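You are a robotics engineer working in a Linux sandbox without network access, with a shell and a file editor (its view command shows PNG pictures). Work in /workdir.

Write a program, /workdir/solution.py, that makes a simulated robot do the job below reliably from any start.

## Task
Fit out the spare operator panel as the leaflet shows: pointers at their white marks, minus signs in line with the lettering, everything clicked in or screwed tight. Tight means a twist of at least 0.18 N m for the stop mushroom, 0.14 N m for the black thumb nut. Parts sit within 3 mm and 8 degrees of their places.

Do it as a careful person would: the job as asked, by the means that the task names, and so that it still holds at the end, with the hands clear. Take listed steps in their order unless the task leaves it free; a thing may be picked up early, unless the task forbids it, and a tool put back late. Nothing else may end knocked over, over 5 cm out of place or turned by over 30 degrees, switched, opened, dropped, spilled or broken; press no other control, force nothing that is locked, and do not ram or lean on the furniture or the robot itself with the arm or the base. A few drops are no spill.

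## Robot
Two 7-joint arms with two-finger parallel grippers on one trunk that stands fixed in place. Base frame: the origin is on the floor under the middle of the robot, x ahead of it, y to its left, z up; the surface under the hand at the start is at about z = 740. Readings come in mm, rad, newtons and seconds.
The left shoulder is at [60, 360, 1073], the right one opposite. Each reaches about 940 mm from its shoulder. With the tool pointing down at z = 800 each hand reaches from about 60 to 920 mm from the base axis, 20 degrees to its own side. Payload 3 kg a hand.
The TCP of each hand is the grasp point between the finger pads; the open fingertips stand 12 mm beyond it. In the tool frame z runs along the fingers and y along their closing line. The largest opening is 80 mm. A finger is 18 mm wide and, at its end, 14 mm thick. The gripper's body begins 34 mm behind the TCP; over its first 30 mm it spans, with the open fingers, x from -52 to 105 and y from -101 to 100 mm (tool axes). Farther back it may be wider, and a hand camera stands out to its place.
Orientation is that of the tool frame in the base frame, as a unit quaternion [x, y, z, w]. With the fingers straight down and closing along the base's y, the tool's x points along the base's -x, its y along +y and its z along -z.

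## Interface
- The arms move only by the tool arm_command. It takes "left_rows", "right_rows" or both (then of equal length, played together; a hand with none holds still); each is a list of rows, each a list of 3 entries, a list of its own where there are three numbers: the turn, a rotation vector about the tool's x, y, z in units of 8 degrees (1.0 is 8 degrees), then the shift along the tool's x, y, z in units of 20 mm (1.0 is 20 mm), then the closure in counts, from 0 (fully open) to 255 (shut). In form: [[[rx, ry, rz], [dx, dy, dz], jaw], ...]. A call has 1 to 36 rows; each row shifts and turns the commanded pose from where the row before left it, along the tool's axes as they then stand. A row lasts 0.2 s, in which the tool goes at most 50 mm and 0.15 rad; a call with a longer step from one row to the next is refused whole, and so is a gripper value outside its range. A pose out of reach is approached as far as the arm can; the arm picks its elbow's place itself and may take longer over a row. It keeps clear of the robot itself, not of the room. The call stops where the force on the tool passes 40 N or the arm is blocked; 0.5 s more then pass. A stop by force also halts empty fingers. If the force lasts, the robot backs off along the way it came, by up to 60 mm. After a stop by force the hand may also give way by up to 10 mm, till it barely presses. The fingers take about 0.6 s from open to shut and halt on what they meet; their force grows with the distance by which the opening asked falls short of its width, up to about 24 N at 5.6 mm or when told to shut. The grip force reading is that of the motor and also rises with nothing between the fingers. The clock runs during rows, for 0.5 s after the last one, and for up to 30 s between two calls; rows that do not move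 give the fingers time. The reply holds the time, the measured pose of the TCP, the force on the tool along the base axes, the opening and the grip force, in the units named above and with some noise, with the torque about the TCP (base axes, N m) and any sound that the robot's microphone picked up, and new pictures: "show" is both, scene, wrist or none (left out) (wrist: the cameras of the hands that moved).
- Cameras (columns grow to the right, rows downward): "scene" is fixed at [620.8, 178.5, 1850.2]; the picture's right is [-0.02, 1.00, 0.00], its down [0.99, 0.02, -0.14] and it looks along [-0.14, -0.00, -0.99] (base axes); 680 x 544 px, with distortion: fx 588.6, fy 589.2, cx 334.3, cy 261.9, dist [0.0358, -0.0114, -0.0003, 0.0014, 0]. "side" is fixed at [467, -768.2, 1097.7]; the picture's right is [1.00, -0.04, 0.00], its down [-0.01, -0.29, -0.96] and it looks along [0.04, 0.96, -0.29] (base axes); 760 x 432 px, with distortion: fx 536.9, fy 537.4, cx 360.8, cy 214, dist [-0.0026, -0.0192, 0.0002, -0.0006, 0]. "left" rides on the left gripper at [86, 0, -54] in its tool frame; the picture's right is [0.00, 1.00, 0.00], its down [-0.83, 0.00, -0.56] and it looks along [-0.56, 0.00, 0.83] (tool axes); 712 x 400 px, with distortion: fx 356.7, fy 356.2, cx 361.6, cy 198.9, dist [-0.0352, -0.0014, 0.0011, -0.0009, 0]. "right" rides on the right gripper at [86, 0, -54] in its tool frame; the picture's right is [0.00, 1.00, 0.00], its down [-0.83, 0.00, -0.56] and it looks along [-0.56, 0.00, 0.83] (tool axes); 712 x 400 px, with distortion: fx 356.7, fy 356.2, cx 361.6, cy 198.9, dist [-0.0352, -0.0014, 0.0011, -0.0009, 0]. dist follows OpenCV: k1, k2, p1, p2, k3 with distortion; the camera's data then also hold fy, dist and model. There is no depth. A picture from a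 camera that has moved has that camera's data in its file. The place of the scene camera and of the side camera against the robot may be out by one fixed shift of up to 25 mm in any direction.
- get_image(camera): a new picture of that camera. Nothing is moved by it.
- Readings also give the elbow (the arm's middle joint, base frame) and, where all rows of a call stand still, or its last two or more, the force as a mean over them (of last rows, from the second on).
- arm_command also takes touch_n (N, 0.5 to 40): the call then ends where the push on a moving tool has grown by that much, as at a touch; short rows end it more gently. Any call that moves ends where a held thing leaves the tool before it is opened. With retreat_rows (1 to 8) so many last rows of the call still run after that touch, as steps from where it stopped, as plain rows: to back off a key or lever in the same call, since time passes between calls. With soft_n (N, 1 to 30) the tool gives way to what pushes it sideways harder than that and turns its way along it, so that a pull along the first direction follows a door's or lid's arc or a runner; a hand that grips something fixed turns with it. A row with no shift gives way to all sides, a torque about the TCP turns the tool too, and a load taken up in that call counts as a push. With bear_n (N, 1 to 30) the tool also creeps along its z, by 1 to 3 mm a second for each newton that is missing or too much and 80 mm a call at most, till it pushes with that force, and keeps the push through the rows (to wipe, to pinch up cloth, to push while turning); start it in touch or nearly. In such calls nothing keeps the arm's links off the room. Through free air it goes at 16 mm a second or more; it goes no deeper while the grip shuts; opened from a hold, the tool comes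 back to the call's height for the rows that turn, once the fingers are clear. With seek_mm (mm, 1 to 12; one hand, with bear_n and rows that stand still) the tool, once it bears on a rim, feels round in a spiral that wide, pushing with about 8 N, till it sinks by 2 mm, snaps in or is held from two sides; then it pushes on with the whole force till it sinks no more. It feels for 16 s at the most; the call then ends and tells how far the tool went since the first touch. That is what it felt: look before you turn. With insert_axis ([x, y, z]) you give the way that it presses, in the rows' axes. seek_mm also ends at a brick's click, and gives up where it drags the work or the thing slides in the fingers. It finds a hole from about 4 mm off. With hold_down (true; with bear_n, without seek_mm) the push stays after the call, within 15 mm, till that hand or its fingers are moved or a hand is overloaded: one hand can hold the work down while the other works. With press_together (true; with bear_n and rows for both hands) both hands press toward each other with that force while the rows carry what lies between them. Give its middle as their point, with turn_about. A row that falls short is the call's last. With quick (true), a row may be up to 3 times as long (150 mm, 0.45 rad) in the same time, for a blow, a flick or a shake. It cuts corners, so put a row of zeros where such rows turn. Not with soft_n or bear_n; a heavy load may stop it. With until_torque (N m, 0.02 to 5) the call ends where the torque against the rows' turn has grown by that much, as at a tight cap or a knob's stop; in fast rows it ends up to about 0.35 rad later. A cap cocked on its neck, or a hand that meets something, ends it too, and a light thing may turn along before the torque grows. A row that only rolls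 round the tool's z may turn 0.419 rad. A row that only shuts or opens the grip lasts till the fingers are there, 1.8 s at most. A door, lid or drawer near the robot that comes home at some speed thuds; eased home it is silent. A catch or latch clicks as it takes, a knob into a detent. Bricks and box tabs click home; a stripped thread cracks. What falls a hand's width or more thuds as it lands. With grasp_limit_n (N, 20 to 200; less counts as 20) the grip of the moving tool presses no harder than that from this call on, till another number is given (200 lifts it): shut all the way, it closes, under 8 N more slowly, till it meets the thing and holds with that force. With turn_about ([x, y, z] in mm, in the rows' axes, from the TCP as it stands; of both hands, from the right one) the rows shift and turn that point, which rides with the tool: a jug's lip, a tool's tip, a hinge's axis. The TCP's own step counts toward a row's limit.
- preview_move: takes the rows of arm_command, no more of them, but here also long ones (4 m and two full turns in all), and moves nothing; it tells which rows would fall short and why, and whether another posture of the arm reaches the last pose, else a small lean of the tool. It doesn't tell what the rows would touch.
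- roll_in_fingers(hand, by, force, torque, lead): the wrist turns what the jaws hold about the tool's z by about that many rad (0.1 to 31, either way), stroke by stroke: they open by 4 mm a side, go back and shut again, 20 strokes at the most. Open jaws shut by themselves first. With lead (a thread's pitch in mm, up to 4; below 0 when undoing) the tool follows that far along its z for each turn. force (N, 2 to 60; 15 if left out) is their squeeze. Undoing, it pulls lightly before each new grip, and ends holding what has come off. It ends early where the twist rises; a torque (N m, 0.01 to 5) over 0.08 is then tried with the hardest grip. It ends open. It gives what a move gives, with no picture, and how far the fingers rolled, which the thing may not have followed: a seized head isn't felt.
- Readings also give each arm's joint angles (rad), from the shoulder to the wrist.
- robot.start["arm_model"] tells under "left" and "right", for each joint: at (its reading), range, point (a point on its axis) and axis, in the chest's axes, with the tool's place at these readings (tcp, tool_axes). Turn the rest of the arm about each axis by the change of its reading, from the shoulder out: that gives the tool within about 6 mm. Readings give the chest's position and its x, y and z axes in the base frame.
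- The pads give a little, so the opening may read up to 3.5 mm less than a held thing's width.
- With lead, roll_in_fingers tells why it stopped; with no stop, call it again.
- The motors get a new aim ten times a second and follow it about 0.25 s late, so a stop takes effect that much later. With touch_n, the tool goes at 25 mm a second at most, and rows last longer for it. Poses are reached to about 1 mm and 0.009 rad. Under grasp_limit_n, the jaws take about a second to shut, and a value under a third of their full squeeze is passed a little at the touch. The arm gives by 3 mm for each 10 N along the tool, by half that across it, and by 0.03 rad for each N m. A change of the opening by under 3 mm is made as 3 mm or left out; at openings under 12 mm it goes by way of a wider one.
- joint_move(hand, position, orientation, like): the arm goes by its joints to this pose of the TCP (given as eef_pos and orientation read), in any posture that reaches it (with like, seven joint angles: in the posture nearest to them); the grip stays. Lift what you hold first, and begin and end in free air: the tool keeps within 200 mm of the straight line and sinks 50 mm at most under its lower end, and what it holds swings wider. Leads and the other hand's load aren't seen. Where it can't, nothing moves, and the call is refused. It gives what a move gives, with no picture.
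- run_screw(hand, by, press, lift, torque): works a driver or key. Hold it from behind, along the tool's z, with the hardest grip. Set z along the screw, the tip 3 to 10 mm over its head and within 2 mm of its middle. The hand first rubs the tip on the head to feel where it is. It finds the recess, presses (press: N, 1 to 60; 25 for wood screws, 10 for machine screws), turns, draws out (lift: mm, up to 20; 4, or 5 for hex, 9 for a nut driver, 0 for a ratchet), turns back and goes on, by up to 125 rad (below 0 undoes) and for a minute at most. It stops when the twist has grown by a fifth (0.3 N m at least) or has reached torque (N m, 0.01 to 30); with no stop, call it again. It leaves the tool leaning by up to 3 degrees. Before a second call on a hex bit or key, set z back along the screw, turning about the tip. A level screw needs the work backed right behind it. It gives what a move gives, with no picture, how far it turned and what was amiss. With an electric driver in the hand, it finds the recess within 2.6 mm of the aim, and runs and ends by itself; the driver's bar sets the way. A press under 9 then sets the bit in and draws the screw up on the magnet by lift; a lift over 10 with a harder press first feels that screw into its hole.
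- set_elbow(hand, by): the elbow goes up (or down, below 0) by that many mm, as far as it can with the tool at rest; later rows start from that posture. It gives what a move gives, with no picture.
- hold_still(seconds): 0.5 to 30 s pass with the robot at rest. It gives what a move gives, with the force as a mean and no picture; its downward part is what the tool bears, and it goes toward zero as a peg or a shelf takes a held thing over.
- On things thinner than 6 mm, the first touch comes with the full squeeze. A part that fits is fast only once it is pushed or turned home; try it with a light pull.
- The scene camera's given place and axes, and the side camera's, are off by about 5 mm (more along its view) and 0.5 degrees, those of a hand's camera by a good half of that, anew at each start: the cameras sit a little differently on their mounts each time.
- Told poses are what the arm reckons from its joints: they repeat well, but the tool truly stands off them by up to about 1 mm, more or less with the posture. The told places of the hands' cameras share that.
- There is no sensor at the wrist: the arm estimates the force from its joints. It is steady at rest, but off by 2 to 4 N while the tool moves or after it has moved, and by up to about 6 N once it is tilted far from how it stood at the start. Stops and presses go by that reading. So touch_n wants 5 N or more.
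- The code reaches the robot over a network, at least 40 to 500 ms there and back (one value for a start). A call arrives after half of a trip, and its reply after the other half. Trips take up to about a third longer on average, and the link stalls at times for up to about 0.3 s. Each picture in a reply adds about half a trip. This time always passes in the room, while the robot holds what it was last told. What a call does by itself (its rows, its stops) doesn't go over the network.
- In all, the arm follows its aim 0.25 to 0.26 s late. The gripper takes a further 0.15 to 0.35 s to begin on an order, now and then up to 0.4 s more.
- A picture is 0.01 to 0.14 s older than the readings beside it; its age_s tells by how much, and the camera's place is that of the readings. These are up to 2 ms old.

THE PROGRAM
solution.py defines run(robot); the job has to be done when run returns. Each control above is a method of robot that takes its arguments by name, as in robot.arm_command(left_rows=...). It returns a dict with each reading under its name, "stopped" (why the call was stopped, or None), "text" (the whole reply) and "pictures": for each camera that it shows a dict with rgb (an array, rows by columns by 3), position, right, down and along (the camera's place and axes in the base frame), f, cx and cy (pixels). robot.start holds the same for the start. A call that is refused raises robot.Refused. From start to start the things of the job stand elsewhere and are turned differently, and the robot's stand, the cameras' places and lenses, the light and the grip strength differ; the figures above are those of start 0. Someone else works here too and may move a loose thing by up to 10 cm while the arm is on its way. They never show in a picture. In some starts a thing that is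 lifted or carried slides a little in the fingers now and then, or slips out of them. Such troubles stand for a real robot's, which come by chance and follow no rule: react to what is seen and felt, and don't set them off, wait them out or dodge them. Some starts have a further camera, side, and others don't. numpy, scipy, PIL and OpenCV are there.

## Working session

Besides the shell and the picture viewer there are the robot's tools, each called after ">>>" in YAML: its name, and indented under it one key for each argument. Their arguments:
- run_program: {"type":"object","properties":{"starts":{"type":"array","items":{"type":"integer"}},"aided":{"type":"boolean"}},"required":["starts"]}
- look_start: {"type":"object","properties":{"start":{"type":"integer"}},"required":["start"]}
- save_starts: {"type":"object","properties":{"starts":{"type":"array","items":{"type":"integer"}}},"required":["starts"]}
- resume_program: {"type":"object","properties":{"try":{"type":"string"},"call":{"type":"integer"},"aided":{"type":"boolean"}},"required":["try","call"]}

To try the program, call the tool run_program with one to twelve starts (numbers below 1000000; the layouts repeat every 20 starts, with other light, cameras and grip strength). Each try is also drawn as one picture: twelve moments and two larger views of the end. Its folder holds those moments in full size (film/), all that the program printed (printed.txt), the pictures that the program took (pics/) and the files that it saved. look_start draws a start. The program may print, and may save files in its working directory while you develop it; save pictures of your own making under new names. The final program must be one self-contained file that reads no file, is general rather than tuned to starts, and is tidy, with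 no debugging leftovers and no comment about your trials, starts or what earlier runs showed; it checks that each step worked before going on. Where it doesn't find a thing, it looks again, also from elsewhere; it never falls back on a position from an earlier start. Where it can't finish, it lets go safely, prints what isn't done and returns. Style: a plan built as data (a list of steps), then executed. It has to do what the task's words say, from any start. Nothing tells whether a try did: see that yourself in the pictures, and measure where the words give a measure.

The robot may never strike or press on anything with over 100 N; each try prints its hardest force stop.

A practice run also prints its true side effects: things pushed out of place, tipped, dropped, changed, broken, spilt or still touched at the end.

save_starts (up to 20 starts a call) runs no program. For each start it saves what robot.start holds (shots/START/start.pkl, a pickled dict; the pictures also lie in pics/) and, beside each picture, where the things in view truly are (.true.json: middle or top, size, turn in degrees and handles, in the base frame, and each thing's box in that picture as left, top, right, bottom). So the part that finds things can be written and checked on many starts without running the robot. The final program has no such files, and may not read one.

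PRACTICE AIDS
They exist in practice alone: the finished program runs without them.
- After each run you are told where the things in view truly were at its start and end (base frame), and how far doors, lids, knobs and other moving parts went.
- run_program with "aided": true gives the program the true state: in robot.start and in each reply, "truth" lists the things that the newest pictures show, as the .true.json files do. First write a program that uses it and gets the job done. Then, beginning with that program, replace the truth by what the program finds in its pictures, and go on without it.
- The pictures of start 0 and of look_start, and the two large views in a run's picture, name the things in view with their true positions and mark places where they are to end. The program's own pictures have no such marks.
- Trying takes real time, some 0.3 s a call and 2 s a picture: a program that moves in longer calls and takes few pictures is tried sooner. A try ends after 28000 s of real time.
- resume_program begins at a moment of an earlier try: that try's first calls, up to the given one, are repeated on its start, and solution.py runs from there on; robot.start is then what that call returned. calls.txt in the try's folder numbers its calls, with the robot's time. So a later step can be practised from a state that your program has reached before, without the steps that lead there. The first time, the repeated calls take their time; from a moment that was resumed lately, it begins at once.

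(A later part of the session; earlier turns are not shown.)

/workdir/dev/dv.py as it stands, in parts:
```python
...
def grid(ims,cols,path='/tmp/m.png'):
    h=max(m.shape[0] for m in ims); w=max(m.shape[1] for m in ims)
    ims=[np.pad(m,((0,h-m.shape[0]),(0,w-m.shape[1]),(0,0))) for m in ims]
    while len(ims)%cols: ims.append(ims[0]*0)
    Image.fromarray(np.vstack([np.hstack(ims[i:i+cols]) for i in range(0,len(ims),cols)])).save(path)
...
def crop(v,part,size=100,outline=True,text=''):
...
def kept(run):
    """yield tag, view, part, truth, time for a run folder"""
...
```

>>> run_program:
  starts: [100,102,103,104,106,108,109,112,113,116,117,118]

```text
start 100: the program ran to its end; ended at 1557 s after 826 calls; force stops 2, the hardest at 40 N; side effects: none; picture: runs/024_start100/film.png
truly, at the start (base frame, mm): stop collar middle [593.0, 541.0, 745.0], turned 73.0 degrees; scale ring middle [664.0, -142.0, 744.0], turned 110.0 degrees; hand feed wheel middle [689.0, -234.0, 748.0], turned -121.0 degrees; green lamp lens middle [783.0, 421.0, 751.0], turned 11.0 degrees; orange lamp lens middle [399.0, 171.0, 751.0], turned -114.0 degrees; red lamp lens middle [698.0, 217.0, 751.0], turned -86.0 degrees; green push button middle [622.0, 435.0, 753.0], turned -144.0 degrees; red push button middle [426.0, 296.0, 753.0], turned -118.0 degrees; white push button middle [737.0, 350.0, 753.0], turned 147.0 degrees; blue push button middle [427.0, 96.0, 753.0], turned 86.0 degrees; pointer knob middle [313.0, 411.0, 749.0], turned 0.0 degrees; pointer knob middle [532.0, 393.0, 749.0], turned -77.0 degrees; pointer knob middle [486.0, -191.0, 749.0], turned 162.0 degrees; white plus keycap middle [797.0, -164.0, 750.0], turned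 -85.0 degrees; yellow minus keycap middle [420.0, -51.0, 750.0], turned -161.0 degrees; yellow minus keycap middle [712.0, -2.0, 750.0], turned 47.0 degrees
truly, at the end (base frame, mm): stop collar middle [623.0, 226.0, 791.0], turned 88.0 degrees; scale ring middle [525.0, -12.0, 790.0], turned 66.0 degrees; hand feed wheel middle [525.0, -13.0, 804.0], turned -121.0 degrees; green lamp lens middle [633.0, 162.0, 790.0], turned 86.0 degrees; orange lamp lens middle [633.0, 122.0, 790.0], turned 87.0 degrees; red lamp lens middle [633.0, 82.0, 790.0], turned 88.0 degrees; green push button middle [520.0, 235.0, 788.0], turned -144.0 degrees; red push button middle [520.0, 187.0, 788.0], turned -179.0 degrees; white push button middle [520.0, 139.0, 788.0], turned 131.0 degrees; blue push button middle [520.0, 91.0, 788.0], turned 146.0 degrees; pointer knob middle [579.0, 62.0, 798.0], turned -89.0 degrees; pointer knob middle [579.0, 166.0, 798.0], turned -90.0 degrees; pointer knob middle [579.0, 114.0, 798.0], turned -91.0 degrees; white plus keycap middle [617.0, -42.0, 788.0], turned -89.0 degrees; yellow minus keycap middle [587.0, -12.0, 788.0], turned -89.0 degrees; yellow minus keycap middle [617.0, 18.0, 788.0], turned 90.0 degrees
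The panel is fitted out.

start 102: the program ran to its end; ended at 1601 s after 832 calls; force stops 0; side effects: none; picture: runs/024_start102/film.png
truly, at the start (base frame, mm): stop collar middle [566.0, 413.0, 745.0], turned 174.0 degrees; scale ring middle [623.0, -178.0, 744.0], turned -178.0 degrees; hand feed wheel middle [585.0, -291.0, 748.0], turned 43.0 degrees; green lamp lens middle [494.0, 205.0, 751.0], turned -97.0 degrees; orange lamp lens middle [782.0, -14.0, 751.0], turned 4.0 degrees; red lamp lens middle [740.0, 280.0, 751.0], turned 127.0 degrees; green push button middle [546.0, 498.0, 753.0], turned -111.0 degrees; red push button middle [461.0, 7.0, 753.0], turned 70.0 degrees; white push button middle [665.0, 359.0, 753.0], turned -104.0 degrees; blue push button middle [773.0, 162.0, 753.0], turned -36.0 degrees; pointer knob middle [853.0, 380.0, 749.0], turned 92.0 degrees; pointer knob middle [501.0, 422.0, 749.0], turned -37.0 degrees; pointer knob middle [488.0, -106.0, 749.0], turned -173.0 degrees; white plus keycap middle [650.0, -432.0, 750.0], turned -50.0 degrees; yellow minus keycap middle [763.0, -163.0, 750.0], turned 116.0 degrees; yellow minus keycap middle [696.0, -337.0, 750.0], turned -156.0 degrees
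truly, at the end (base frame, mm): stop collar middle [672.0, 175.0, 791.0], turned -171.0 degrees; scale ring middle [575.0, -62.0, 790.0], turned -148.0 degrees; hand feed wheel middle [575.0, -62.0, 804.0], turned 46.0 degrees; green lamp lens middle [683.0, 112.0, 790.0], turned 151.0 degrees; orange lamp lens middle [683.0, 72.0, 790.0], turned 121.0 degrees; red lamp lens middle [683.0, 32.0, 790.0], turned 101.0 degrees; green push button middle [570.0, 185.0, 788.0], turned -111.0 degrees; red push button middle [570.0, 137.0, 788.0], turned 66.0 degrees; white push button middle [570.0, 89.0, 788.0], turned -104.0 degrees; blue push button middle [570.0, 41.0, 788.0], turned -21.0 degrees; pointer knob middle [629.0, 12.0, 798.0], turned -90.0 degrees; pointer knob middle [629.0, 64.0, 798.0], turned -92.0 degrees; pointer knob middle [629.0, 116.0, 798.0], turned -91.0 degrees; white plus keycap middle [667.0, -92.0, 788.0], turned -90.0 degrees; yellow minus keycap middle [667.0, -32.0, 788.0], turned 90.0 degrees; yellow minus keycap middle [637.0, -62.0, 788.0], turned -89.0 degrees
Trying again: the red button isn't where it was.
The panel is fitted out.

start 103: the program ran to its end; ended at 1648 s after 804 calls; force stops 0; side effects: none; picture: runs/024_start103/film.png
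truly, at the start (base frame, mm): stop collar middle [381.0, 309.0, 745.0], turned -91.0 degrees; scale ring middle [449.0, -5.0, 744.0], turned 129.0 degrees; hand feed wheel middle [759.0, -206.0, 748.0], turned -9.0 degrees; green lamp lens middle [587.0, 473.0, 751.0], turned -163.0 degrees; orange lamp lens middle [654.0, 346.0, 751.0], turned 21.0 degrees; red lamp lens middle [469.0, 362.0, 751.0], turned 18.0 degrees; green push button middle [403.0, 142.0, 753.0], turned 85.0 degrees; red push button middle [696.0, 462.0, 753.0], turned 167.0 degrees; white push button middle [479.0, 160.0, 753.0], turned 60.0 degrees; blue push button middle [587.0, 345.0, 753.0], turned 37.0 degrees; pointer knob middle [750.0, 183.0, 749.0], turned -165.0 degrees; pointer knob middle [677.0, 286.0, 749.0], turned 81.0 degrees; pointer knob middle [756.0, -87.0, 749.0], turned -175.0 degrees; white plus keycap middle [618.0, -215.0, 750.0], turned -90.0 degrees; yellow minus keycap middle [473.0, -140.0, 750.0], turned -115.0 degrees; yellow minus keycap middle [669.0, -230.0, 750.0], turned -175.0 degrees
truly, at the end (base frame, mm): stop collar middle [674.0, 177.0, 791.0], turned -76.0 degrees; scale ring middle [575.0, -62.0, 790.0], turned 129.0 degrees; hand feed wheel middle [575.0, -62.0, 804.0], turned -7.0 degrees; green lamp lens middle [683.0, 112.0, 790.0], turned 140.0 degrees; orange lamp lens middle [683.0, 72.0, 790.0], turned 98.0 degrees; red lamp lens middle [683.0, 32.0, 790.0], turned 98.0 degrees; green push button middle [570.0, 185.0, 788.0], turned 85.0 degrees; red push button middle [570.0, 137.0, 788.0], turned 82.0 degrees; white push button middle [570.0, 89.0, 788.0], turned 30.0 degrees; blue push button middle [570.0, 41.0, 788.0],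 turned 22.0 degrees; pointer knob middle [629.0, 116.0, 798.0], turned -92.0 degrees; pointer knob middle [629.0, 64.0, 798.0], turned -91.0 degrees; pointer knob middle [629.0, 12.0, 798.0], turned -91.0 degrees; white plus keycap middle [667.0, -92.0, 788.0], turned 0.0 degrees; yellow minus keycap middle [637.0, -62.0, 788.0], turned -90.0 degrees; yellow minus keycap middle [667.0, -32.0, 788.0], turned 90.0 degrees
Trying again: the red button isn't where it was.
Trying again: the knob is turned the wrong way.
The panel is fitted out.

start 104: the program ran to its end; ended at 1465 s after 784 calls; force stops 0; side effects: none; picture: runs/024_start104/film.png
truly, at the start (base frame, mm): stop collar middle [717.0, -85.0, 745.0], turned 12.0 degrees; scale ring middle [707.0, -229.0, 744.0], turned 163.0 degrees; hand feed wheel middle [573.0, -390.0, 748.0], turned 166.0 degrees; green lamp lens middle [705.0, 377.0, 751.0], turned 73.0 degrees; orange lamp lens middle [489.0, 212.0, 751.0], turned 2.0 degrees; red lamp lens middle [538.0, 216.0, 751.0], turned 1.0 degrees; green push button middle [431.0, -24.0, 753.0], turned 45.0 degrees; red push button middle [446.0, 56.0, 753.0], turned 171.0 degrees; white push button middle [622.0, 182.0, 753.0], turned 9.0 degrees; blue push button middle [373.0, 307.0, 753.0], turned -57.0 degrees; pointer knob middle [552.0, 432.0, 749.0], turned -59.0 degrees; pointer knob middle [396.0, 233.0, 749.0], turned 145.0 degrees; pointer knob middle [541.0, -317.0, 749.0], turned -10.0 degrees; white plus keycap middle [310.0, -246.0, 750.0], turned 9.0 degrees; yellow minus keycap middle [637.0, -285.0, 750.0], turned 169.0 degrees; yellow minus keycap middle [438.0, -80.0, 750.0], turned 179.0 degrees
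truly, at the end (base frame, mm): stop collar middle [624.0, 77.0, 791.0], turned 41.0 degrees; scale ring middle [525.0, -162.0, 790.0], turned 178.0 degrees; hand feed wheel middle [525.0, -162.0, 804.0], turned 166.0 degrees; green lamp lens middle [633.0, 12.0, 790.0], turned 103.0 degrees; orange lamp lens middle [633.0, -28.0, 790.0], turned 107.0 degrees; red lamp lens middle [633.0, -68.0, 790.0], turned 116.0 degrees; green push button middle [520.0, 85.0, 788.0], turned 45.0 degrees; red push button middle [520.0, 37.0, 788.0], turned 127.0 degrees; white push button middle [520.0, -11.0, 788.0], turned 9.0 degrees; blue push button middle [520.0, -59.0, 788.0], turned -56.0 degrees; pointer knob middle [579.0, -88.0, 798.0], turned -89.0 degrees; pointer knob middle [579.0, 16.0, 798.0], turned -90.0 degrees; pointer knob middle [579.0, -36.0, 798.0], turned -91.0 degrees; white plus keycap middle [617.0, -192.0, 788.0], turned 0.0 degrees; yellow minus keycap middle [617.0, -132.0, 788.0], turned 90.0 degrees; yellow minus keycap middle [587.0, -162.0, 788.0], turned -90.0 degrees
The panel is fitted out.

start 106: the program ran to its end; ended at 1778 s after 837 calls; force stops 0; side effects: none; picture: runs/024_start106/film.png
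truly, at the start (base frame, mm): stop collar middle [804.0, 263.0, 745.0], turned 170.0 degrees; scale ring middle [816.0, -425.0, 744.0], turned 29.0 degrees; hand feed wheel middle [495.0, -322.0, 748.0], turned 65.0 degrees; green lamp lens middle [770.0, -12.0, 751.0], turned 45.0 degrees; orange lamp lens middle [757.0, 146.0, 751.0], turned 165.0 degrees; red lamp lens middle [772.0, 83.0, 751.0], turned 14.0 degrees; green push button middle [396.0, 39.0, 753.0], turned 118.0 degrees; red push button middle [750.0, 327.0, 753.0], turned 6.0 degrees; white push button middle [548.0, 384.0, 753.0], turned -117.0 degrees; blue push button middle [721.0, 246.0, 753.0], turned 30.0 degrees; pointer knob middle [533.0, 214.0, 749.0], turned -102.0 degrees; pointer knob middle [689.0, 313.0, 749.0], turned 27.0 degrees; pointer knob middle [464.0, -207.0, 749.0], turned -118.0 degrees; white plus keycap middle [569.0, -329.0, 750.0], turned 46.0 degrees; yellow minus keycap middle [712.0, -320.0, 750.0], turned 63.0 degrees; yellow minus keycap middle [516.0, -494.0, 750.0], turned 66.0 degrees
truly, at the end (base frame, mm): stop collar middle [673.0, 76.0, 791.0], turned -175.0 degrees; scale ring middle [575.0, -162.0, 790.0], turned 29.0 degrees; hand feed wheel middle [576.0, -162.0, 804.0], turned 65.0 degrees; green lamp lens middle [683.0, 12.0, 790.0], turned -60.0 degrees; orange lamp lens middle [683.0, -28.0, 790.0], turned 89.0 degrees; red lamp lens middle [683.0, -68.0, 790.0], turned 114.0 degrees; green push button middle [570.0, 85.0, 788.0], turned 119.0 degrees; red push button middle [570.0, 37.0, 788.0], turned 21.0 degrees; white push button middle [570.0, -11.0, 788.0], turned -128.0 degrees; blue push button middle [570.0, -59.0, 788.0],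 turned 30.0 degrees; pointer knob middle [629.0, 16.0, 798.0], turned -89.0 degrees; pointer knob middle [629.0, -88.0, 798.0], turned -90.0 degrees; pointer knob middle [629.0, -36.0, 798.0], turned -90.0 degrees; white plus keycap middle [667.0, -192.0, 788.0], turned 0.0 degrees; yellow minus keycap middle [667.0, -132.0, 788.0], turned 90.0 degrees; yellow minus keycap middle [637.0, -162.0, 788.0], turned 90.0 degrees
Trying again: there is no way to take the white button.
Trying again: the hand was stopped on its way.
The panel is fitted out.

start 108: the program ran to its end; ended at 1497 s after 815 calls; force stops 1, the hardest at 40 N; side effects: none; picture: runs/024_start108/film.png
truly, at the start (base frame, mm): stop collar middle [736.0, -7.0, 745.0], turned 152.0 degrees; scale ring middle [609.0, -303.0, 744.0], turned -16.0 degrees; hand feed wheel middle [651.0, -379.0, 748.0], turned -174.0 degrees; green lamp lens middle [586.0, 305.0, 751.0], turned -19.0 degrees; orange lamp lens middle [365.0, 42.0, 751.0], turned 26.0 degrees; red lamp lens middle [535.0, 239.0, 751.0], turned 172.0 degrees; green push button middle [342.0, 117.0, 753.0], turned -61.0 degrees; red push button middle [687.0, 240.0, 753.0], turned -110.0 degrees; white push button middle [721.0, 394.0, 753.0], turned 67.0 degrees; blue push button middle [770.0, 313.0, 753.0], turned -103.0 degrees; pointer knob middle [442.0, 181.0, 749.0], turned 31.0 degrees; pointer knob middle [412.0, 52.0, 749.0], turned 37.0 degrees; pointer knob middle [452.0, -329.0, 749.0], turned -48.0 degrees; white plus keycap middle [719.0, -230.0, 750.0], turned -161.0 degrees; yellow minus keycap middle [552.0, -211.0, 750.0], turned -67.0 degrees; yellow minus keycap middle [429.0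, -280.0, 750.0], turned 140.0 degrees
truly, at the end (base frame, mm): stop collar middle [622.0, 127.0, 791.0], turned 167.0 degrees; scale ring middle [525.0, -111.0, 790.0], turned -16.0 degrees; hand feed wheel middle [525.0, -111.0, 804.0], turned -173.0 degrees; green lamp lens middle [633.0, 62.0, 790.0], turned 87.0 degrees; orange lamp lens middle [633.0, 22.0, 790.0], turned 95.0 degrees; red lamp lens middle [633.0, -18.0, 790.0], turned 104.0 degrees; green push button middle [520.0, 135.0, 788.0], turned -46.0 degrees; red push button middle [520.0, 87.0, 788.0], turned -65.0 degrees; white push button middle [520.0, 39.0, 788.0], turned 67.0 degrees; blue push button middle [520.0, -9.0, 788.0], turned -148.0 degrees; pointer knob middle [579.0, 66.0, 798.0], turned -90.0 degrees; pointer knob middle [579.0, 14.0, 798.0], turned -91.0 degrees; pointer knob middle [579.0, -38.0, 798.0], turned -89.0 degrees; white plus keycap middle [647.0, -112.0, 788.0], turned -180.0 degrees; yellow minus keycap middle [617.0, -82.0, 788.0], turned -90.0 degrees; yellow minus keycap middle [587.0, -112.0, 788.0], turned 90.0 degrees
The panel is fitted out.

start 109: the program ran to its end; ended at 1851 s after 922 calls; force stops 0; side effects: none; picture: runs/024_start109/film.png
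truly, at the start (base frame, mm): stop collar middle [600.0, 226.0, 745.0], turned 30.0 degrees; scale ring middle [543.0, -255.0, 744.0], turned 111.0 degrees; hand feed wheel middle [704.0, -102.0, 748.0], turned -171.0 degrees; green lamp lens middle [707.0, 148.0, 751.0], turned -150.0 degrees; orange lamp lens middle [740.0, 91.0, 751.0], turned -59.0 degrees; red lamp lens middle [413.0, 219.0, 751.0], turned 90.0 degrees; green push button middle [501.0, 221.0, 753.0], turned -135.0 degrees; red push button middle [444.0, 412.0, 753.0], turned 88.0 degrees; white push button middle [683.0, 229.0, 753.0], turned 72.0 degrees; blue push button middle [736.0, 327.0, 753.0], turned 44.0 degrees; pointer knob middle [710.0, 45.0, 749.0], turned 20.0 degrees; pointer knob middle [391.0, 98.0, 749.0], turned 156.0 degrees; pointer knob middle [479.0, -342.0, 749.0], turned 106.0 degrees; white plus keycap middle [751.0, -332.0, 750.0], turned -2.0 degrees; yellow minus keycap middle [624.0, -274.0, 750.0], turned 14.0 degrees; yellow minus keycap middle [443.0, -35.0, 750.0], turned -140.0 degrees
truly, at the end (base frame, mm): stop collar middle [624.0, 127.0, 791.0], turned 15.0 degrees; scale ring middle [525.0, -112.0, 790.0], turned 126.0 degrees; hand feed wheel middle [525.0, -111.0, 804.0], turned -171.0 degrees; green lamp lens middle [633.0, 62.0, 790.0], turned 130.0 degrees; orange lamp lens middle [633.0, 22.0, 790.0], turned 46.0 degrees; red lamp lens middle [633.0, -18.0, 790.0], turned 127.0 degrees; green push button middle [520.0, 135.0, 788.0], turned -135.0 degrees; red push button middle [520.0, 87.0, 788.0], turned 89.0 degrees; white push button middle [520.0, 39.0, 788.0], turned 72.0 degrees; blue push button middle [520.0, -9.0, 788.0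], turned 29.0 degrees; pointer knob middle [579.0, 14.0, 798.0], turned -89.0 degrees; pointer knob middle [579.0, 66.0, 798.0], turned -90.0 degrees; pointer knob middle [579.0, -38.0, 798.0], turned -89.0 degrees; white plus keycap middle [647.0, -112.0, 788.0], turned -1.0 degrees; yellow minus keycap middle [587.0, -112.0, 788.0], turned 89.0 degrees; yellow minus keycap middle [617.0, -82.0, 788.0], turned -90.0 degrees
Trying again: there is no way to take the orange lens.
Trying again: there is no way to take the orange lens.
The panel is fitted out.

start 112: the program ran to its end; ended at 1509 s after 841 calls; force stops 0; side effects: none; picture: runs/024_start112/film.png
truly, at the start (base frame, mm): stop collar middle [592.0, 288.0, 745.0], turned 31.0 degrees; scale ring middle [715.0, -293.0, 744.0], turned -108.0 degrees; hand feed wheel middle [654.0, -456.0, 748.0], turned -67.0 degrees; green lamp lens middle [694.0, 57.0, 751.0], turned -175.0 degrees; orange lamp lens middle [651.0, 127.0, 751.0], turned -70.0 degrees; red lamp lens middle [440.0, 100.0, 751.0], turned 157.0 degrees; green push button middle [526.0, 162.0, 753.0], turned -56.0 degrees; red push button middle [769.0, 323.0, 753.0], turned -62.0 degrees; white push button middle [719.0, 111.0, 753.0], turned -166.0 degrees; blue push button middle [748.0, 267.0, 753.0], turned -153.0 degrees; pointer knob middle [729.0, -42.0, 749.0], turned -100.0 degrees; pointer knob middle [631.0, 209.0, 749.0], turned 13.0 degrees; pointer knob middle [390.0, -122.0, 749.0], turned -56.0 degrees; white plus keycap middle [690.0, -223.0, 750.0], turned 178.0 degrees; yellow minus keycap middle [785.0, -362.0, 750.0], turned 177.0 degrees; yellow minus keycap middle [573.0,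 -354.0, 750.0], turned -2.0 degrees
truly, at the end (base frame, mm): stop collar middle [622.0, 26.0, 791.0], turned 46.0 degrees; scale ring middle [525.0, -212.0, 790.0], turned -108.0 degrees; hand feed wheel middle [525.0, -211.0, 804.0], turned -67.0 degrees; green lamp lens middle [633.0, -38.0, 790.0], turned 96.0 degrees; orange lamp lens middle [633.0, -78.0, 790.0], turned 113.0 degrees; red lamp lens middle [633.0, -118.0, 790.0], turned 95.0 degrees; green push button middle [520.0, 35.0, 788.0], turned -55.0 degrees; red push button middle [520.0, -13.0, 788.0], turned -107.0 degrees; white push button middle [520.0, -61.0, 788.0], turned -166.0 degrees; blue push button middle [520.0, -109.0, 788.0], turned -167.0 degrees; pointer knob middle [579.0, -34.0, 798.0], turned -92.0 degrees; pointer knob middle [579.0, -86.0, 798.0], turned -89.0 degrees; pointer knob middle [579.0, -138.0, 798.0], turned -90.0 degrees; white plus keycap middle [647.0, -212.0, 788.0], turned 180.0 degrees; yellow minus keycap middle [587.0, -212.0, 788.0], turned -90.0 degrees; yellow minus keycap middle [617.0, -182.0, 788.0], turned 90.0 degrees
Trying again: the knob isn't where it was.
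Trying again: there is no way to take the knob.
Trying again: the plus keycap isn't where it was.
The panel is fitted out.

start 113: the program ran to its end; ended at 1591 s after 775 calls; force stops 0; side effects: none; picture: runs/024_start113/film.png
truly, at the start (base frame, mm): stop collar middle [758.0, 10.0, 745.0], turned -118.0 degrees; scale ring middle [738.0, -346.0, 744.0], turned 108.0 degrees; hand feed wheel middle [458.0, -140.0, 748.0], turned 143.0 degrees; green lamp lens middle [785.0, 431.0, 751.0], turned 30.0 degrees; orange lamp lens middle [444.0, 88.0, 751.0], turned 108.0 degrees; red lamp lens middle [509.0, 245.0, 751.0], turned -14.0 degrees; green push button middle [333.0, 123.0, 753.0], turned -123.0 degrees; red push button middle [714.0, 336.0, 753.0], turned -93.0 degrees; white push button middle [766.0, 195.0, 753.0], turned -32.0 degrees; blue push button middle [453.0, -32.0, 753.0], turned 75.0 degrees; pointer knob middle [483.0, 340.0, 749.0], turned -80.0 degrees; pointer knob middle [612.0, 311.0, 749.0], turned 12.0 degrees; pointer knob middle [547.0, -271.0, 749.0], turned 31.0 degrees; white plus keycap middle [496.0, -389.0, 750.0], turned 167.0 degrees; yellow minus keycap middle [363.0, -185.0, 750.0], turned -139.0 degrees; yellow minus keycap middle [595.0, -435.0, 750.0], turned 154.0 degrees
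truly, at the end (base frame, mm): stop collar middle [673.0, 126.0, 791.0], turned -73.0 degrees; scale ring middle [575.0, -111.0, 790.0], turned 108.0 degrees; hand feed wheel middle [575.0, -112.0, 804.0], turned 141.0 degrees; green lamp lens middle [683.0, 62.0, 790.0], turned 117.0 degrees; orange lamp lens middle [683.0, 22.0, 790.0], turned 102.0 degrees; red lamp lens middle [683.0, -18.0, 790.0], turned 99.0 degrees; green push button middle [570.0, 135.0, 788.0], turned -78.0 degrees; red push button middle [570.0, 87.0, 788.0], turned -33.0 degrees; white push button middle [570.0, 39.0, 788.0], turned -94.0 degrees; blue push button middle [570.0, -9.0, 788.0], turned 60.0 degrees; pointer knob middle [629.0, -38.0, 798.0], turned -90.0 degrees; pointer knob middle [629.0, 66.0, 798.0], turned -90.0 degrees; pointer knob middle [629.0, 14.0, 798.0], turned -90.0 degrees; white plus keycap middle [667.0, -142.0, 788.0], turned 180.0 degrees; yellow minus keycap middle [667.0, -82.0, 788.0], turned -89.0 degrees; yellow minus keycap middle [637.0, -112.0, 788.0], turned 89.0 degrees
Trying again: the white button isn't where it was.
Trying again: there is no way to take the white button.
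Trying again: there is no way to take the white button.
The panel is fitted out.

start 116: the program ran to its end; ended at 1436 s after 784 calls; force stops 0; side effects: none; picture: runs/024_start116/film.png
truly, at the start (base frame, mm): stop collar middle [504.0, 426.0, 745.0], turned 63.0 degrees; scale ring middle [795.0, -456.0, 744.0], turned -147.0 degrees; hand feed wheel middle [454.0, -389.0, 748.0], turned -101.0 degrees; green lamp lens middle [404.0, 227.0, 751.0], turned 0.0 degrees; orange lamp lens middle [694.0, 18.0, 751.0], turned 59.0 degrees; red lamp lens middle [284.0, 252.0, 751.0], turned -57.0 degrees; green push button middle [522.0, 344.0, 753.0], turned 97.0 degrees; red push button middle [667.0, 181.0, 753.0], turned 125.0 degrees; white push button middle [720.0, 117.0, 753.0], turned 24.0 degrees; blue push button middle [512.0, 230.0, 753.0], turned -76.0 degrees; pointer knob middle [593.0, 215.0, 749.0], turned -25.0 degrees; pointer knob middle [389.0, 63.0, 749.0], turned -82.0 degrees; pointer knob middle [634.0, -360.0, 749.0], turned 89.0 degrees; white plus keycap middle [720.0, -189.0, 750.0], turned 79.0 degrees; yellow minus keycap middle [674.0, -249.0, 750.0], turned -5.0 degrees; yellow minus keycap middle [399.0, -228.0, 750.0], turned -172.0 degrees
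truly, at the end (base frame, mm): stop collar middle [623.0, 77.0, 791.0], turned 78.0 degrees; scale ring middle [525.0, -162.0, 790.0], turned -147.0 degrees; hand feed wheel middle [525.0, -162.0, 804.0], turned -88.0 degrees; green lamp lens middle [633.0, 12.0, 790.0], turned 100.0 degrees; orange lamp lens middle [633.0, -28.0, 790.0], turned 131.0 degrees; red lamp lens middle [633.0, -68.0, 790.0], turned 125.0 degrees; green push button middle [520.0, 85.0, 788.0], turned 97.0 degrees; red push button middle [520.0, 37.0, 788.0], turned 125.0 degrees; white push button middle [520.0, -11.0, 788.0], turned -6.0 degrees; blue push button middle [520.0, -59.0, 788.0], turned -93.0 degrees; pointer knob middle [579.0, 16.0, 798.0], turned -90.0 degrees; pointer knob middle [579.0, -36.0, 798.0], turned -91.0 degrees; pointer knob middle [579.0, -88.0, 798.0], turned -92.0 degrees; white plus keycap middle [647.0, -162.0, 788.0], turned 91.0 degrees; yellow minus keycap middle [617.0, -132.0, 788.0], turned -90.0 degrees; yellow minus keycap middle [587.0, -162.0, 788.0], turned -90.0 degrees
The panel is fitted out.

start 117: the program ran to its end; ended at 1537 s after 841 calls; force stops 0; side effects: none; picture: runs/024_start117/film.png
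truly, at the start (base frame, mm): stop collar middle [766.0, -24.0, 745.0], turned 123.0 degrees; scale ring middle [804.0, -376.0, 744.0], turned -112.0 degrees; hand feed wheel middle [701.0, -274.0, 748.0], turned -32.0 degrees; green lamp lens middle [522.0, 138.0, 751.0], turned -105.0 degrees; orange lamp lens middle [850.0, 224.0, 751.0], turned -178.0 degrees; red lamp lens middle [492.0, 237.0, 751.0], turned -151.0 degrees; green push button middle [442.0, 197.0, 753.0], turned 97.0 degrees; red push button middle [512.0, -67.0, 753.0], turned -86.0 degrees; white push button middle [771.0, 75.0, 753.0], turned -99.0 degrees; blue push button middle [488.0, 19.0, 753.0], turned -135.0 degrees; pointer knob middle [618.0, 420.0, 749.0], turned -128.0 degrees; pointer knob middle [468.0, 114.0, 749.0], turned 120.0 degrees; pointer knob middle [637.0, -368.0, 749.0], turned -9.0 degrees; white plus keycap middle [789.0, -98.0, 750.0], turned -61.0 degrees; yellow minus keycap middle [512.0, -205.0, 750.0], turned 153.0 degrees; yellow minus keycap middle [761.0, -155.0, 750.0], turned -163.0 degrees
truly, at the end (base frame, mm): stop collar middle [673.0, 75.0, 791.0], turned 48.0 degrees; scale ring middle [575.0, -162.0, 790.0], turned -112.0 degrees; hand feed wheel middle [575.0, -161.0, 804.0], turned -1.0 degrees; green lamp lens middle [683.0, 12.0, 790.0], turned 142.0 degrees; orange lamp lens middle [683.0, -28.0, 790.0], turned 99.0 degrees; red lamp lens middle [683.0, -68.0, 790.0], turned 105.0 degrees; green push button middle [570.0, 85.0, 788.0], turned 97.0 degrees; red push button middle [570.0, 37.0, 788.0], turned -26.0 degrees; white push button middle [570.0, -11.0, 788.0], turned -85.0 degrees; blue push button middle [570.0, -59.0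, 788.0], turned 178.0 degrees; pointer knob middle [629.0, -88.0, 798.0], turned -91.0 degrees; pointer knob middle [629.0, 16.0, 798.0], turned -89.0 degrees; pointer knob middle [629.0, -36.0, 798.0], turned -90.0 degrees; white plus keycap middle [697.0, -162.0, 788.0], turned -89.0 degrees; yellow minus keycap middle [637.0, -162.0, 788.0], turned 90.0 degrees; yellow minus keycap middle [667.0, -132.0, 788.0], turned -90.0 degrees
Trying again: the knob isn't where it was.
Trying again: there is no way to take the plus keycap.
The panel is fitted out.

start 118: the program ran to its end; ended at 1713 s after 796 calls; force stops 0; side effects: none; picture: runs/024_start118/film.png
truly, at the start (base frame, mm): stop collar middle [675.0, 507.0, 745.0], turned -71.0 degrees; scale ring middle [639.0, -215.0, 744.0], turned 64.0 degrees; hand feed wheel middle [415.0, -222.0, 748.0], turned -38.0 degrees; green lamp lens middle [700.0, 431.0, 751.0], turned 36.0 degrees; orange lamp lens middle [793.0, 321.0, 751.0], turned -162.0 degrees; red lamp lens middle [789.0, 29.0, 751.0], turned -127.0 degrees; green push button middle [515.0, 187.0, 753.0], turned 155.0 degrees; red push button middle [523.0, 440.0, 753.0], turned -15.0 degrees; white push button middle [733.0, 351.0, 753.0], turned -132.0 degrees; blue push button middle [780.0, 244.0, 753.0], turned -143.0 degrees; pointer knob middle [482.0, 319.0, 749.0], turned 72.0 degrees; pointer knob middle [651.0, 272.0, 749.0], turned -149.0 degrees; pointer knob middle [501.0, -179.0, 749.0], turned 134.0 degrees; white plus keycap middle [436.0, -39.0, 750.0], turned -120.0 degrees; yellow minus keycap middle [717.0, -257.0, 750.0], turned -147.0 degrees; yellow minus keycap middle [448.0, 98.0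, 750.0], turned 36.0 degrees
truly, at the end (base frame, mm): stop collar middle [672.0, 176.0, 791.0], turned -56.0 degrees; scale ring middle [575.0, -62.0, 790.0], turned 19.0 degrees; hand feed wheel middle [575.0, -63.0, 804.0], turned -23.0 degrees; green lamp lens middle [683.0, 112.0, 790.0], turned 99.0 degrees; orange lamp lens middle [683.0, 72.0, 790.0], turned 140.0 degrees; red lamp lens middle [683.0, 32.0, 790.0], turned 142.0 degrees; green push button middle [570.0, 185.0, 788.0], turned 155.0 degrees; red push button middle [570.0, 137.0, 788.0], turned -74.0 degrees; white push button middle [570.0, 89.0, 788.0], turned -133.0 degrees; blue push button middle [570.0, 41.0, 788.0], turned -157.0 degrees; pointer knob middle [629.0, 64.0, 798.0], turned -92.0 degrees; pointer knob middle [629.0, 116.0, 798.0], turned -89.0 degrees; pointer knob middle [629.0, 12.0, 798.0], turned -89.0 degrees; white plus keycap middle [667.0, -92.0, 788.0], turned -91.0 degrees; yellow minus keycap middle [667.0, -32.0, 788.0], turned -90.0 degrees; yellow minus keycap middle [637.0, -62.0, 788.0], turned 89.0 degrees
The panel is fitted out.
```

```bash
cd /workdir/runs; ls 024_start103 | head -20; for s in 106 109 112 113 117; do echo "== $s"; grep -n -B4 -A4 "no way " 024_start$s/log.txt | grep -v TROUBLE | cut -c1-170 | head -24; done
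```

```text
calls.txt
film
film.png
kept.pkl
log.txt
pics
printed.txt
solution.py
== 106
115-    heard: snap
116-   push [ 0.   0.1 -0.1] [-5.4  3.8 17.1] True
117-   agree [0.1 0.2 0. ] turn 0.0 share 0.73 match 0.89 
118-STEP white button (-55, 39) attempt 0 t 708.9
119:   no way [226.9 194.1 -32.8] 0.0 0.8784710291481803
121-STEP white button (-55, 39) attempt 1 t 708.9
122-  move left [-76.7 433.9 -32.8] cost 1.7 yaw 60 pitch -0 w 30 doubt 0.0 -> [-55.   39.  -11.5] pitch 0
123-   sight [-77.  434.  -32.8] tilt 0 match 0.88 n 15 
124-  move left [-77.  434.  -32.8] cost 1.4 yaw 60 pitch -0 w 30 doubt 0.0 -> [-55.   39.  -11.5] pitch 0
== 109
64-   survey right 130 500 orange lens
65-   reposed [ -14.8 -499.5  239.4] [ 0.4 -0.  -0.7  2.2 -0.   0.9 -0.2] [-0.1 -0.  -0.2  2.2 -0.   0.9 -0.3]
66-   survey left 0 60 orange lens
67-   survey left 110 40 orange lens
68:   no way [ 296.4 -264.1  -34.8] 94.0 0.8259851967416159
70-STEP orange lens (58, 22) attempt 1 t 419.3
71-   survey left 100 250 orange lens
72-   survey left -160 250 orange lens
73-   survey left -130 60 orange lens
--
84-   survey right 130 500 orange lens
85-   survey left 0 60 orange lens
86-   survey left 110 40 orange lens
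87-   survey left -90 200 orange lens
88:   no way [279.1 271.9 -34.8] 94.0 0.6016216365972422
90-STEP orange lens (58, 22) attempt 2 t 506.6
91-   survey left 100 250 orange lens
92-   survey left -160 250 orange lens
93-   survey left -130 60 orange lens
== 112
158-   push [-0.2  0.2 -0.1] [-9.2  8.5 25.8] True
159-   agree [0.3 0.4 0. ] turn 1.4 share 0.93 match 0.78 
160-STEP knob (4, -38) attempt 0 t 691.0
161-   survey left 100 250 knob
162:   no way [382.1 247.2 -34.4] 105.00000000000001 0.36205505948713523
164-STEP knob (4, -38) attempt 1 t 693.9
165-   survey left 100 250 knob
166-   survey left -160 250 knob
167-  move right [-276.1  -36.6  -36.5] cost 3.2 yaw 30 pitch -10 w 20 doubt 0.0 -> [  4.  -38.    2.4] pitch 10
== 113
96-STEP white button (-55, 39) attempt 1 t 521.9
97-  move left [141.1 194.3 -32.8] cost 1.3 yaw -15 pitch -0 w 30 doubt 0.0 -> [-55.   39.  -11.5] pitch 0
98-   sight [339.3 189.1 -32.8] tilt 0 match 0.80 n 15 
99:   no way [339.3 189.1 -32.8] 0.0 0.8011678059895834
101-STEP white button (-55, 39) attempt 2 t 529.6
102:   no way [213.9 179.3 -32.8] 0.0 0.8944410180187189
104-STEP white button (-55, 39) attempt 3 t 529.6
105-   survey left 100 250 white button
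106-   reposed [ 34.2 250.2 266.5] [ 0.6  0.4 -0.5  1.6  0.2  1.5  0. ] [ 0.2  0.4 -0.   1.6  0.   1.5  0.2]
107-  move left [100.6 244.  -32.8] cost 1.4 yaw 0 pitch -0 w 30 doubt 0.0 -> [-55.   39.  -11.5] pitch 0
== 117
181-    heard: snap
182-   push [ 0.5 -0.   0.1] [-4.9 -5.6 14.6] True
183-   agree [0.4 0.  0. ] turn 0.9 share 0.81 match 0.46 
184-STEP plus keycap (42, -142) attempt 0 t 868.5
185:   no way [ 220.4 -187.3  -35.9] 0.0 0.8065058839327515
187-STEP plus keycap (42, -142) attempt 1 t 868.5
188-  move right [  55.5 -347.5  -36. ] cost 1.4 yaw -21 pitch -0 w 20 doubt 0.0 -> [  42.  -142.    -8.2] pitch 0
189-   sight [  55.8 -347.6  -35.9] tilt 0 match 0.75 n 8 
190-  move right [  55.8 -347.6  -35.9] cost 1.3 yaw -19 pitch -0 w 20 doubt 0.0 -> [  42.  -142.    -8.2] pitch 0
```

```bash
cd /workdir/runs; grep -B22 -A6 "turned the wrong" 024_start103/log.txt | cut -c1-190; echo; grep -B8 -A22 "stopped on its way" 024_start106/log.txt | cut -c1-200; cat 024_start106/printed.txt | head
```

```text
   in [0.1 0.4 9.9] [0.6 0.3 1.2] underside 12.3 short 0.0
   seek [ 0.9  1.9 -0. ] [1. 1. 2.] nd): it sank and bears again, or is held from
   push [ 1.   1.6 -0.3] [-5.8  4.8 17.6] False
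    heard: snap
   push [ 0.7  1.9 -1.2] [-8.1  6.  23.4] True
   agree [0.  0.1 0. ] turn -1.2 share 0.97 match 0.82 
STEP knob (4, -38) attempt 0 t 724.4
  move right [ 130.  -137.   -36.5] cost 2.1 yaw -0 pitch -0 w 20 doubt 0.0 -> [  4.  -38.    2.4] pitch 0
   reposed [-272.4  491.5  284.9] [ 0.2 -0.9 -0.7  2.7 -0.5  1.3  0.4] [-0.3 -0.7 -0.2  2.7 -0.2  1.1  0.1]
   sight [ 131.2 -136.6  -36.5] tilt 0 match 0.85 n 14 
  move right [ 131.2 -136.6  -36.5] cost 1.6 yaw 5 pitch -0 w 20 doubt 0.0 -> [  4.  -38.    2.4] pitch 0
   agree [0.  0.1 0. ] turn -1.4 share 0.48 match 0.85 
   grip [-0.   0.   0.2] w 19.1 of 20.0 [ 0.2 -0.8  0.9] 36.0
   reposed [  3.5 -37.7 130. ] [ 0.1  0.7  0.6  1.7 -0.4  0.9 -0.7] [ 0.5  0.6  0.1  1.7 -0.1  0.9 -0.9]
   hold [ 0.  -1.   0.2] [0. 0. 0.] share 0.57 w 18.9 
   in [-0.1  0.1  3. ] [-0.1  3.3  0.9] underside 5.4 short 0.0
    heard: snap
   push [0.1 0.6 0. ] [-6.2 -1.  17.1] True
   agree [0.4 0.  0. ] turn 19.5 share 0.75 match 0.31 
   agree [-0.2 -0.1  0. ] turn -1.6 share 0.88 match 0.87 
   grip [-1.1  0.7  0.6] w 19.1 of 20.0 [-3.8 -1.2  2.3] 35.9
    heard: pop
TROUBLE the knob is turned the wrong way
   hold [-0.  -1.4 -0.3] [0. 0. 0.] share 0.98 w 19.1 
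   down [0.4 1.2 0.3] [-2.9 -1.2  5.4] short 0.0
STEP knob (4, -38) attempt 1 t 825.6
  move right [   0.  -425.   -36.5] cost 1.6 yaw 64 pitch -0 w 20 doubt 0.0 -> [  4.  -38.    2.4] pitch 0
   sight [  -0.1 -424.   -36.5] tilt 0 match 0.87 n 14 
  move right [  -0.1 -424.   -36.5] cost 1.7 yaw 66 pitch -0 w 20 doubt 0.0 -> [  4.  -38.    2.4] pitch 0

   agree [1.  0.2 0. ] turn -0.5 share 0.88 match 0.88 
STEP minus keycap (12, -112) attempt 0 t 1126.0
  move right [-107.5 -449.5  -35.9] cost 2.2 yaw -12 pitch -0 w 20 doubt 0.0 -> [  12.  -112.    -8.2] pitch 0
   sight [-108.5 -444.2  -35.9] tilt 0 match 0.86 n 8 
  move right [-108.5 -444.2  -35.9] cost 1.9 yaw -23 pitch -0 w 20 doubt 0.0 -> [  12.  -112.    -8.2] pitch 0
   agree [0.5 0.3 0. ] turn -1.3 share 0.79 match 0.87 
   grip [-0.1 -0.3  0.3] w 19.1 of 20.0 [-1.3  1.  -0.9] 41.9
   STOPPED: stopped in row 8 (right hand): the held thing left the tool; the commanded pose is now the measured one [  12.8 -111.9   78.8] [-1.8 -0.7  0.3]
TROUBLE the hand was stopped on its way
STEP minus keycap (12, -112) attempt 1 t 1154.2
  move right [ -29.5 -152.8   10.1] cost 1.8 yaw -252 pitch -0 w 20 doubt 0.0 -> [  12.  -112.    -8.2] pitch 0
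   sight [ -29.3 -152.7   10. ] tilt 0 match 0.89 n 6 
  move right [ -29.3 -152.7   10. ] cost 1.5 yaw -259 pitch -0 w 20 doubt 0.0 -> [  12.  -112.    -8.2] pitch 0
   agree [-0.   0.3  0. ] turn 0.4 share 0.79 match 0.88 
   grip [ 0.3 -0.4  0.5] w 19.1 of 20.0 [ 0.2 -0.7 -0.5] 42.1
   hold [ 0.  -0.9  0.4] [0. 0. 0.] share 0.32 w 19.1 
   in [-0.6  0.2  1.6] [-3.   0.1 -0.5] underside -6.6 short 0.0
    heard: snap
   push [-1.1  0.2  0.4] [-9.8 -3.2 17.1] True
   agree [ 0.3 -0.2  0. ] turn -0.4 share 0.77 match 0.87 
STEP scale ring (-50, -112) attempt 0 t 1191.4
  move right [ 190.3 -373.3  -41.4] cost 1.9 yaw 60 pitch -0 w 58 doubt 0.0 -> [ -50. -112.    0.] pitch 0
   sight [ 191.2 -374.   -41.4] tilt 0 match 0.81 n 7 
  move right [ 191.2 -374.   -41.4] cost 1.6 yaw 30 pitch -0 w 58 doubt 0.0 -> [ -50. -112.    0.] pitch 0
   sight [ 191.4 -374.2  -41.4] tilt 0 match 0.79 n 8 
  move right [ 191.4 -374.2  -41.4] cost 1.6 yaw 30 pitch -0 w 58 doubt 0.0 -> [ -50. -112.    0.] pitch 0
   agree [0.7 0.2 0. ] turn 0.0 share 0.47 match 0.89 
   grip [ 0.7  0.  -0.1] w 56.9 of 58.0 [-1.   1.4 -2.2] 41.6
   hold [-0.  -0.3  1.2] [0. 0. 0.] share 0.56 w 56.9 
   in [ 0.6  0.8 -0. ] [0.9 2.4 0.2] underside -0.0 short 0.0
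   agree [0.4 0.3 0. ] turn 0.0 share 0.72 match 0.59 
Trying again: there is no way to take the white button.
Trying again: the hand was stopped on its way.
The panel is fitted out.
```

```bash
cd /workdir/runs; grep -v "survey [lr]\|reposed" 024_start109/log.txt | sed -n 1,48p | cut -c1-150; cd /workdir/dev; export OMP_NUM_THREADS=1; cat > a.py <<'E'
from dv import *
K=[k for k in kept('024_start103') if k.part.name=='knob' and 724<k.t<900]
print([(k.tag,k.t) for k in K])
grid([crop(k.view,k.part,200,False,k.tag) for k in K]+[crop(k.view,k.part,200,True,k.tag) for k in K],len(K))
E
python a.py
```

```text
calibrated left [576.   -0.1 785.7] 0.07 0.09 6
calibrated right [574.7  -0.4 785.8] -0.05 0.07 6
survey 19 parts
STEP green lens (58, 62) attempt 0 t 93.8
  move left [132.1 148.1 -34.8] cost 10.6 yaw -159 pitch -0 w 29 doubt 0.0 -> [-55.  338.  -33.9] pitch 0
   sight [132.  148.1 -34.8] tilt 94 match 0.92 n 19 
  move left [132.  148.1 -34.8] cost 10.0 yaw -160 pitch -0 w 29 doubt 0.0 -> [-54.9 338.1 -33.9] pitch 0
   agree [ 0.1 -0.2  0. ] turn 0.5 share 0.64 match 0.94 
   grip [-0.4 -0.  -0.3] w 27.1 of 28.6 [-1.5 -0.1  2.2] 34.7
   hold [-0.  -0.3 -0.1] [0. 0. 0.] share 0.53 w 27.1 
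   down [-0.5 -0.5 -0.3] [-1.5 -1.1  2.6] short 0.0
  move left [-50.  325.  -34.8] cost 5.8 yaw -70 pitch -40 w 22 doubt 0.0 -> [ -3. 143.   0.] pitch 54
   sight [-50.  323.8 -34.8] tilt 94 match 0.89 n 19 
  move left [-50.  323.8 -34.8] cost 5.8 yaw -71 pitch -40 w 22 doubt 0.0 -> [ -3. 143.   0.] pitch 54
   agree [ 0.  -0.4  0. ] turn 0.8 share 0.82 match 0.89 
   grip [-0.4  0.1  0.7] w 20.6 of 22.0 [-2.4 -2.4  0.7] 34.8
   hold [0.  1.2 0. ] [0. 0. 0.] share 0.67 w 20.6 
   down [-0.3 -0.3  0.4] [-0.1  0.8  4.9] short 0.0
  move left [ -3. 143.  14.] cost 0.9 yaw -75 pitch -0 w 22 doubt 0.0 -> [ 58.   62.  -10.3] pitch 0
   sight [ -3.7 143.5  14. ] tilt 0 match 0.98 n 19 
  move left [ -3.7 143.5  14. ] cost 0.9 yaw -75 pitch -0 w 22 doubt 0.0 -> [ 58.   62.  -10.3] pitch 0
   agree [-0.2  0.   0. ] turn 0.0 share 0.88 match 0.97 
   grip [-0.2  0.4 -0.2] w 20.4 of 22.0 [-0.7 -0.5  1.7] 34.6
   hold [ 0.   1.2 -0.5] [0. 0. 0.] share 0.66 w 20.4 
   in [0.3 0.3 2.5] [ 0.1 -1.6  2.6] underside -7.8 short 0.0
   push [0.1 0.3 1.3] [-7.8  2.8 20.6] False
    heard: snap
   push [-0.1  0.6  0.5] [-11.1   5.5  24.1] True
   agree [ 0.5 -0.3  0. ] turn 0.0 share 0.89 match 0.94 
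STEP orange lens (58, 22) attempt 0 t 227.3
  move left [165.   91.6 -34.8] cost 10.4 yaw 18 pitch -5 w 22 doubt 0.0 -> [-63.3 320.7 -33.9] pitch 5
   sight [165.2  90.8 -34.8] tilt 94 match 0.88 n 18 
  move left [165.2  90.8 -34.8] cost 10.1 yaw 20 pitch -5 w 22 doubt 0.0 -> [-63.1 320.2 -33.9] pitch 5
   agree [-0.3  0.1  0. ] turn -0.4 share 0.82 match 0.91 
   grip [ 0.3 -0.7 -0.9] w 20.8 of 22.0 [-1.4 -1.1  1.9] 34.8
   hold [-1.1 -0.4 -0. ] [0. 0. 0.] share 0.79 w 20.8 
   down [-0.1 -0.1 -0.7] [-3.2 -0.1  7.3] short 0.4
  move left [-50.  325.  -34.8] cost 5.5 yaw -160 pitch 20 w 22 doubt 0.0 -> [ -3. 143.   0.] pitch 74
   sight [-49.5 324.1 -34.8] tilt 94 match 0.89 n 18 
  move left [-49.5 324.1 -34.8] cost 5.3 yaw -158 pitch 20 w 22 doubt 0.0 -> [ -3. 143.   0.] pitch 74
   agree [-0.3 -0.4  0. ] turn 0.5 share 0.73 match 0.88 
   grip [-1.  -0.4 -0.5] w 20.6 of 22.0 [-2.2 -1.5  1.9] 35.2
   hold [-1.4 -1.   0.4] [0. 0. 0.] share 0.98 w 20.6 
   down [-0.2 -0.4 -1.2] [1.  0.1 6.8] short 0.0
  move left [ -3. 143.  14.] cost 1.2 yaw 75 pitch -0 w 22 doubt 0.0 -> [ 58.   22.  -10.3] pitch 0
   sight: not there [ -3. 143.  14.]
   no way [ 296.4 -264.1  -34.8] 94.0 0.8259851967416159
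TROUBLE there is no way to take the orange lens
[('home', 724.4), ('sight', 737.3), ('near', 746.1), ('hold', 768.9), ('home', 785.5), ('near', 794.0), ('hold', 815.1), ('sight', 833.0), ('near', 845.3), ('hold', 863.7), ('home', 880.1)]
```

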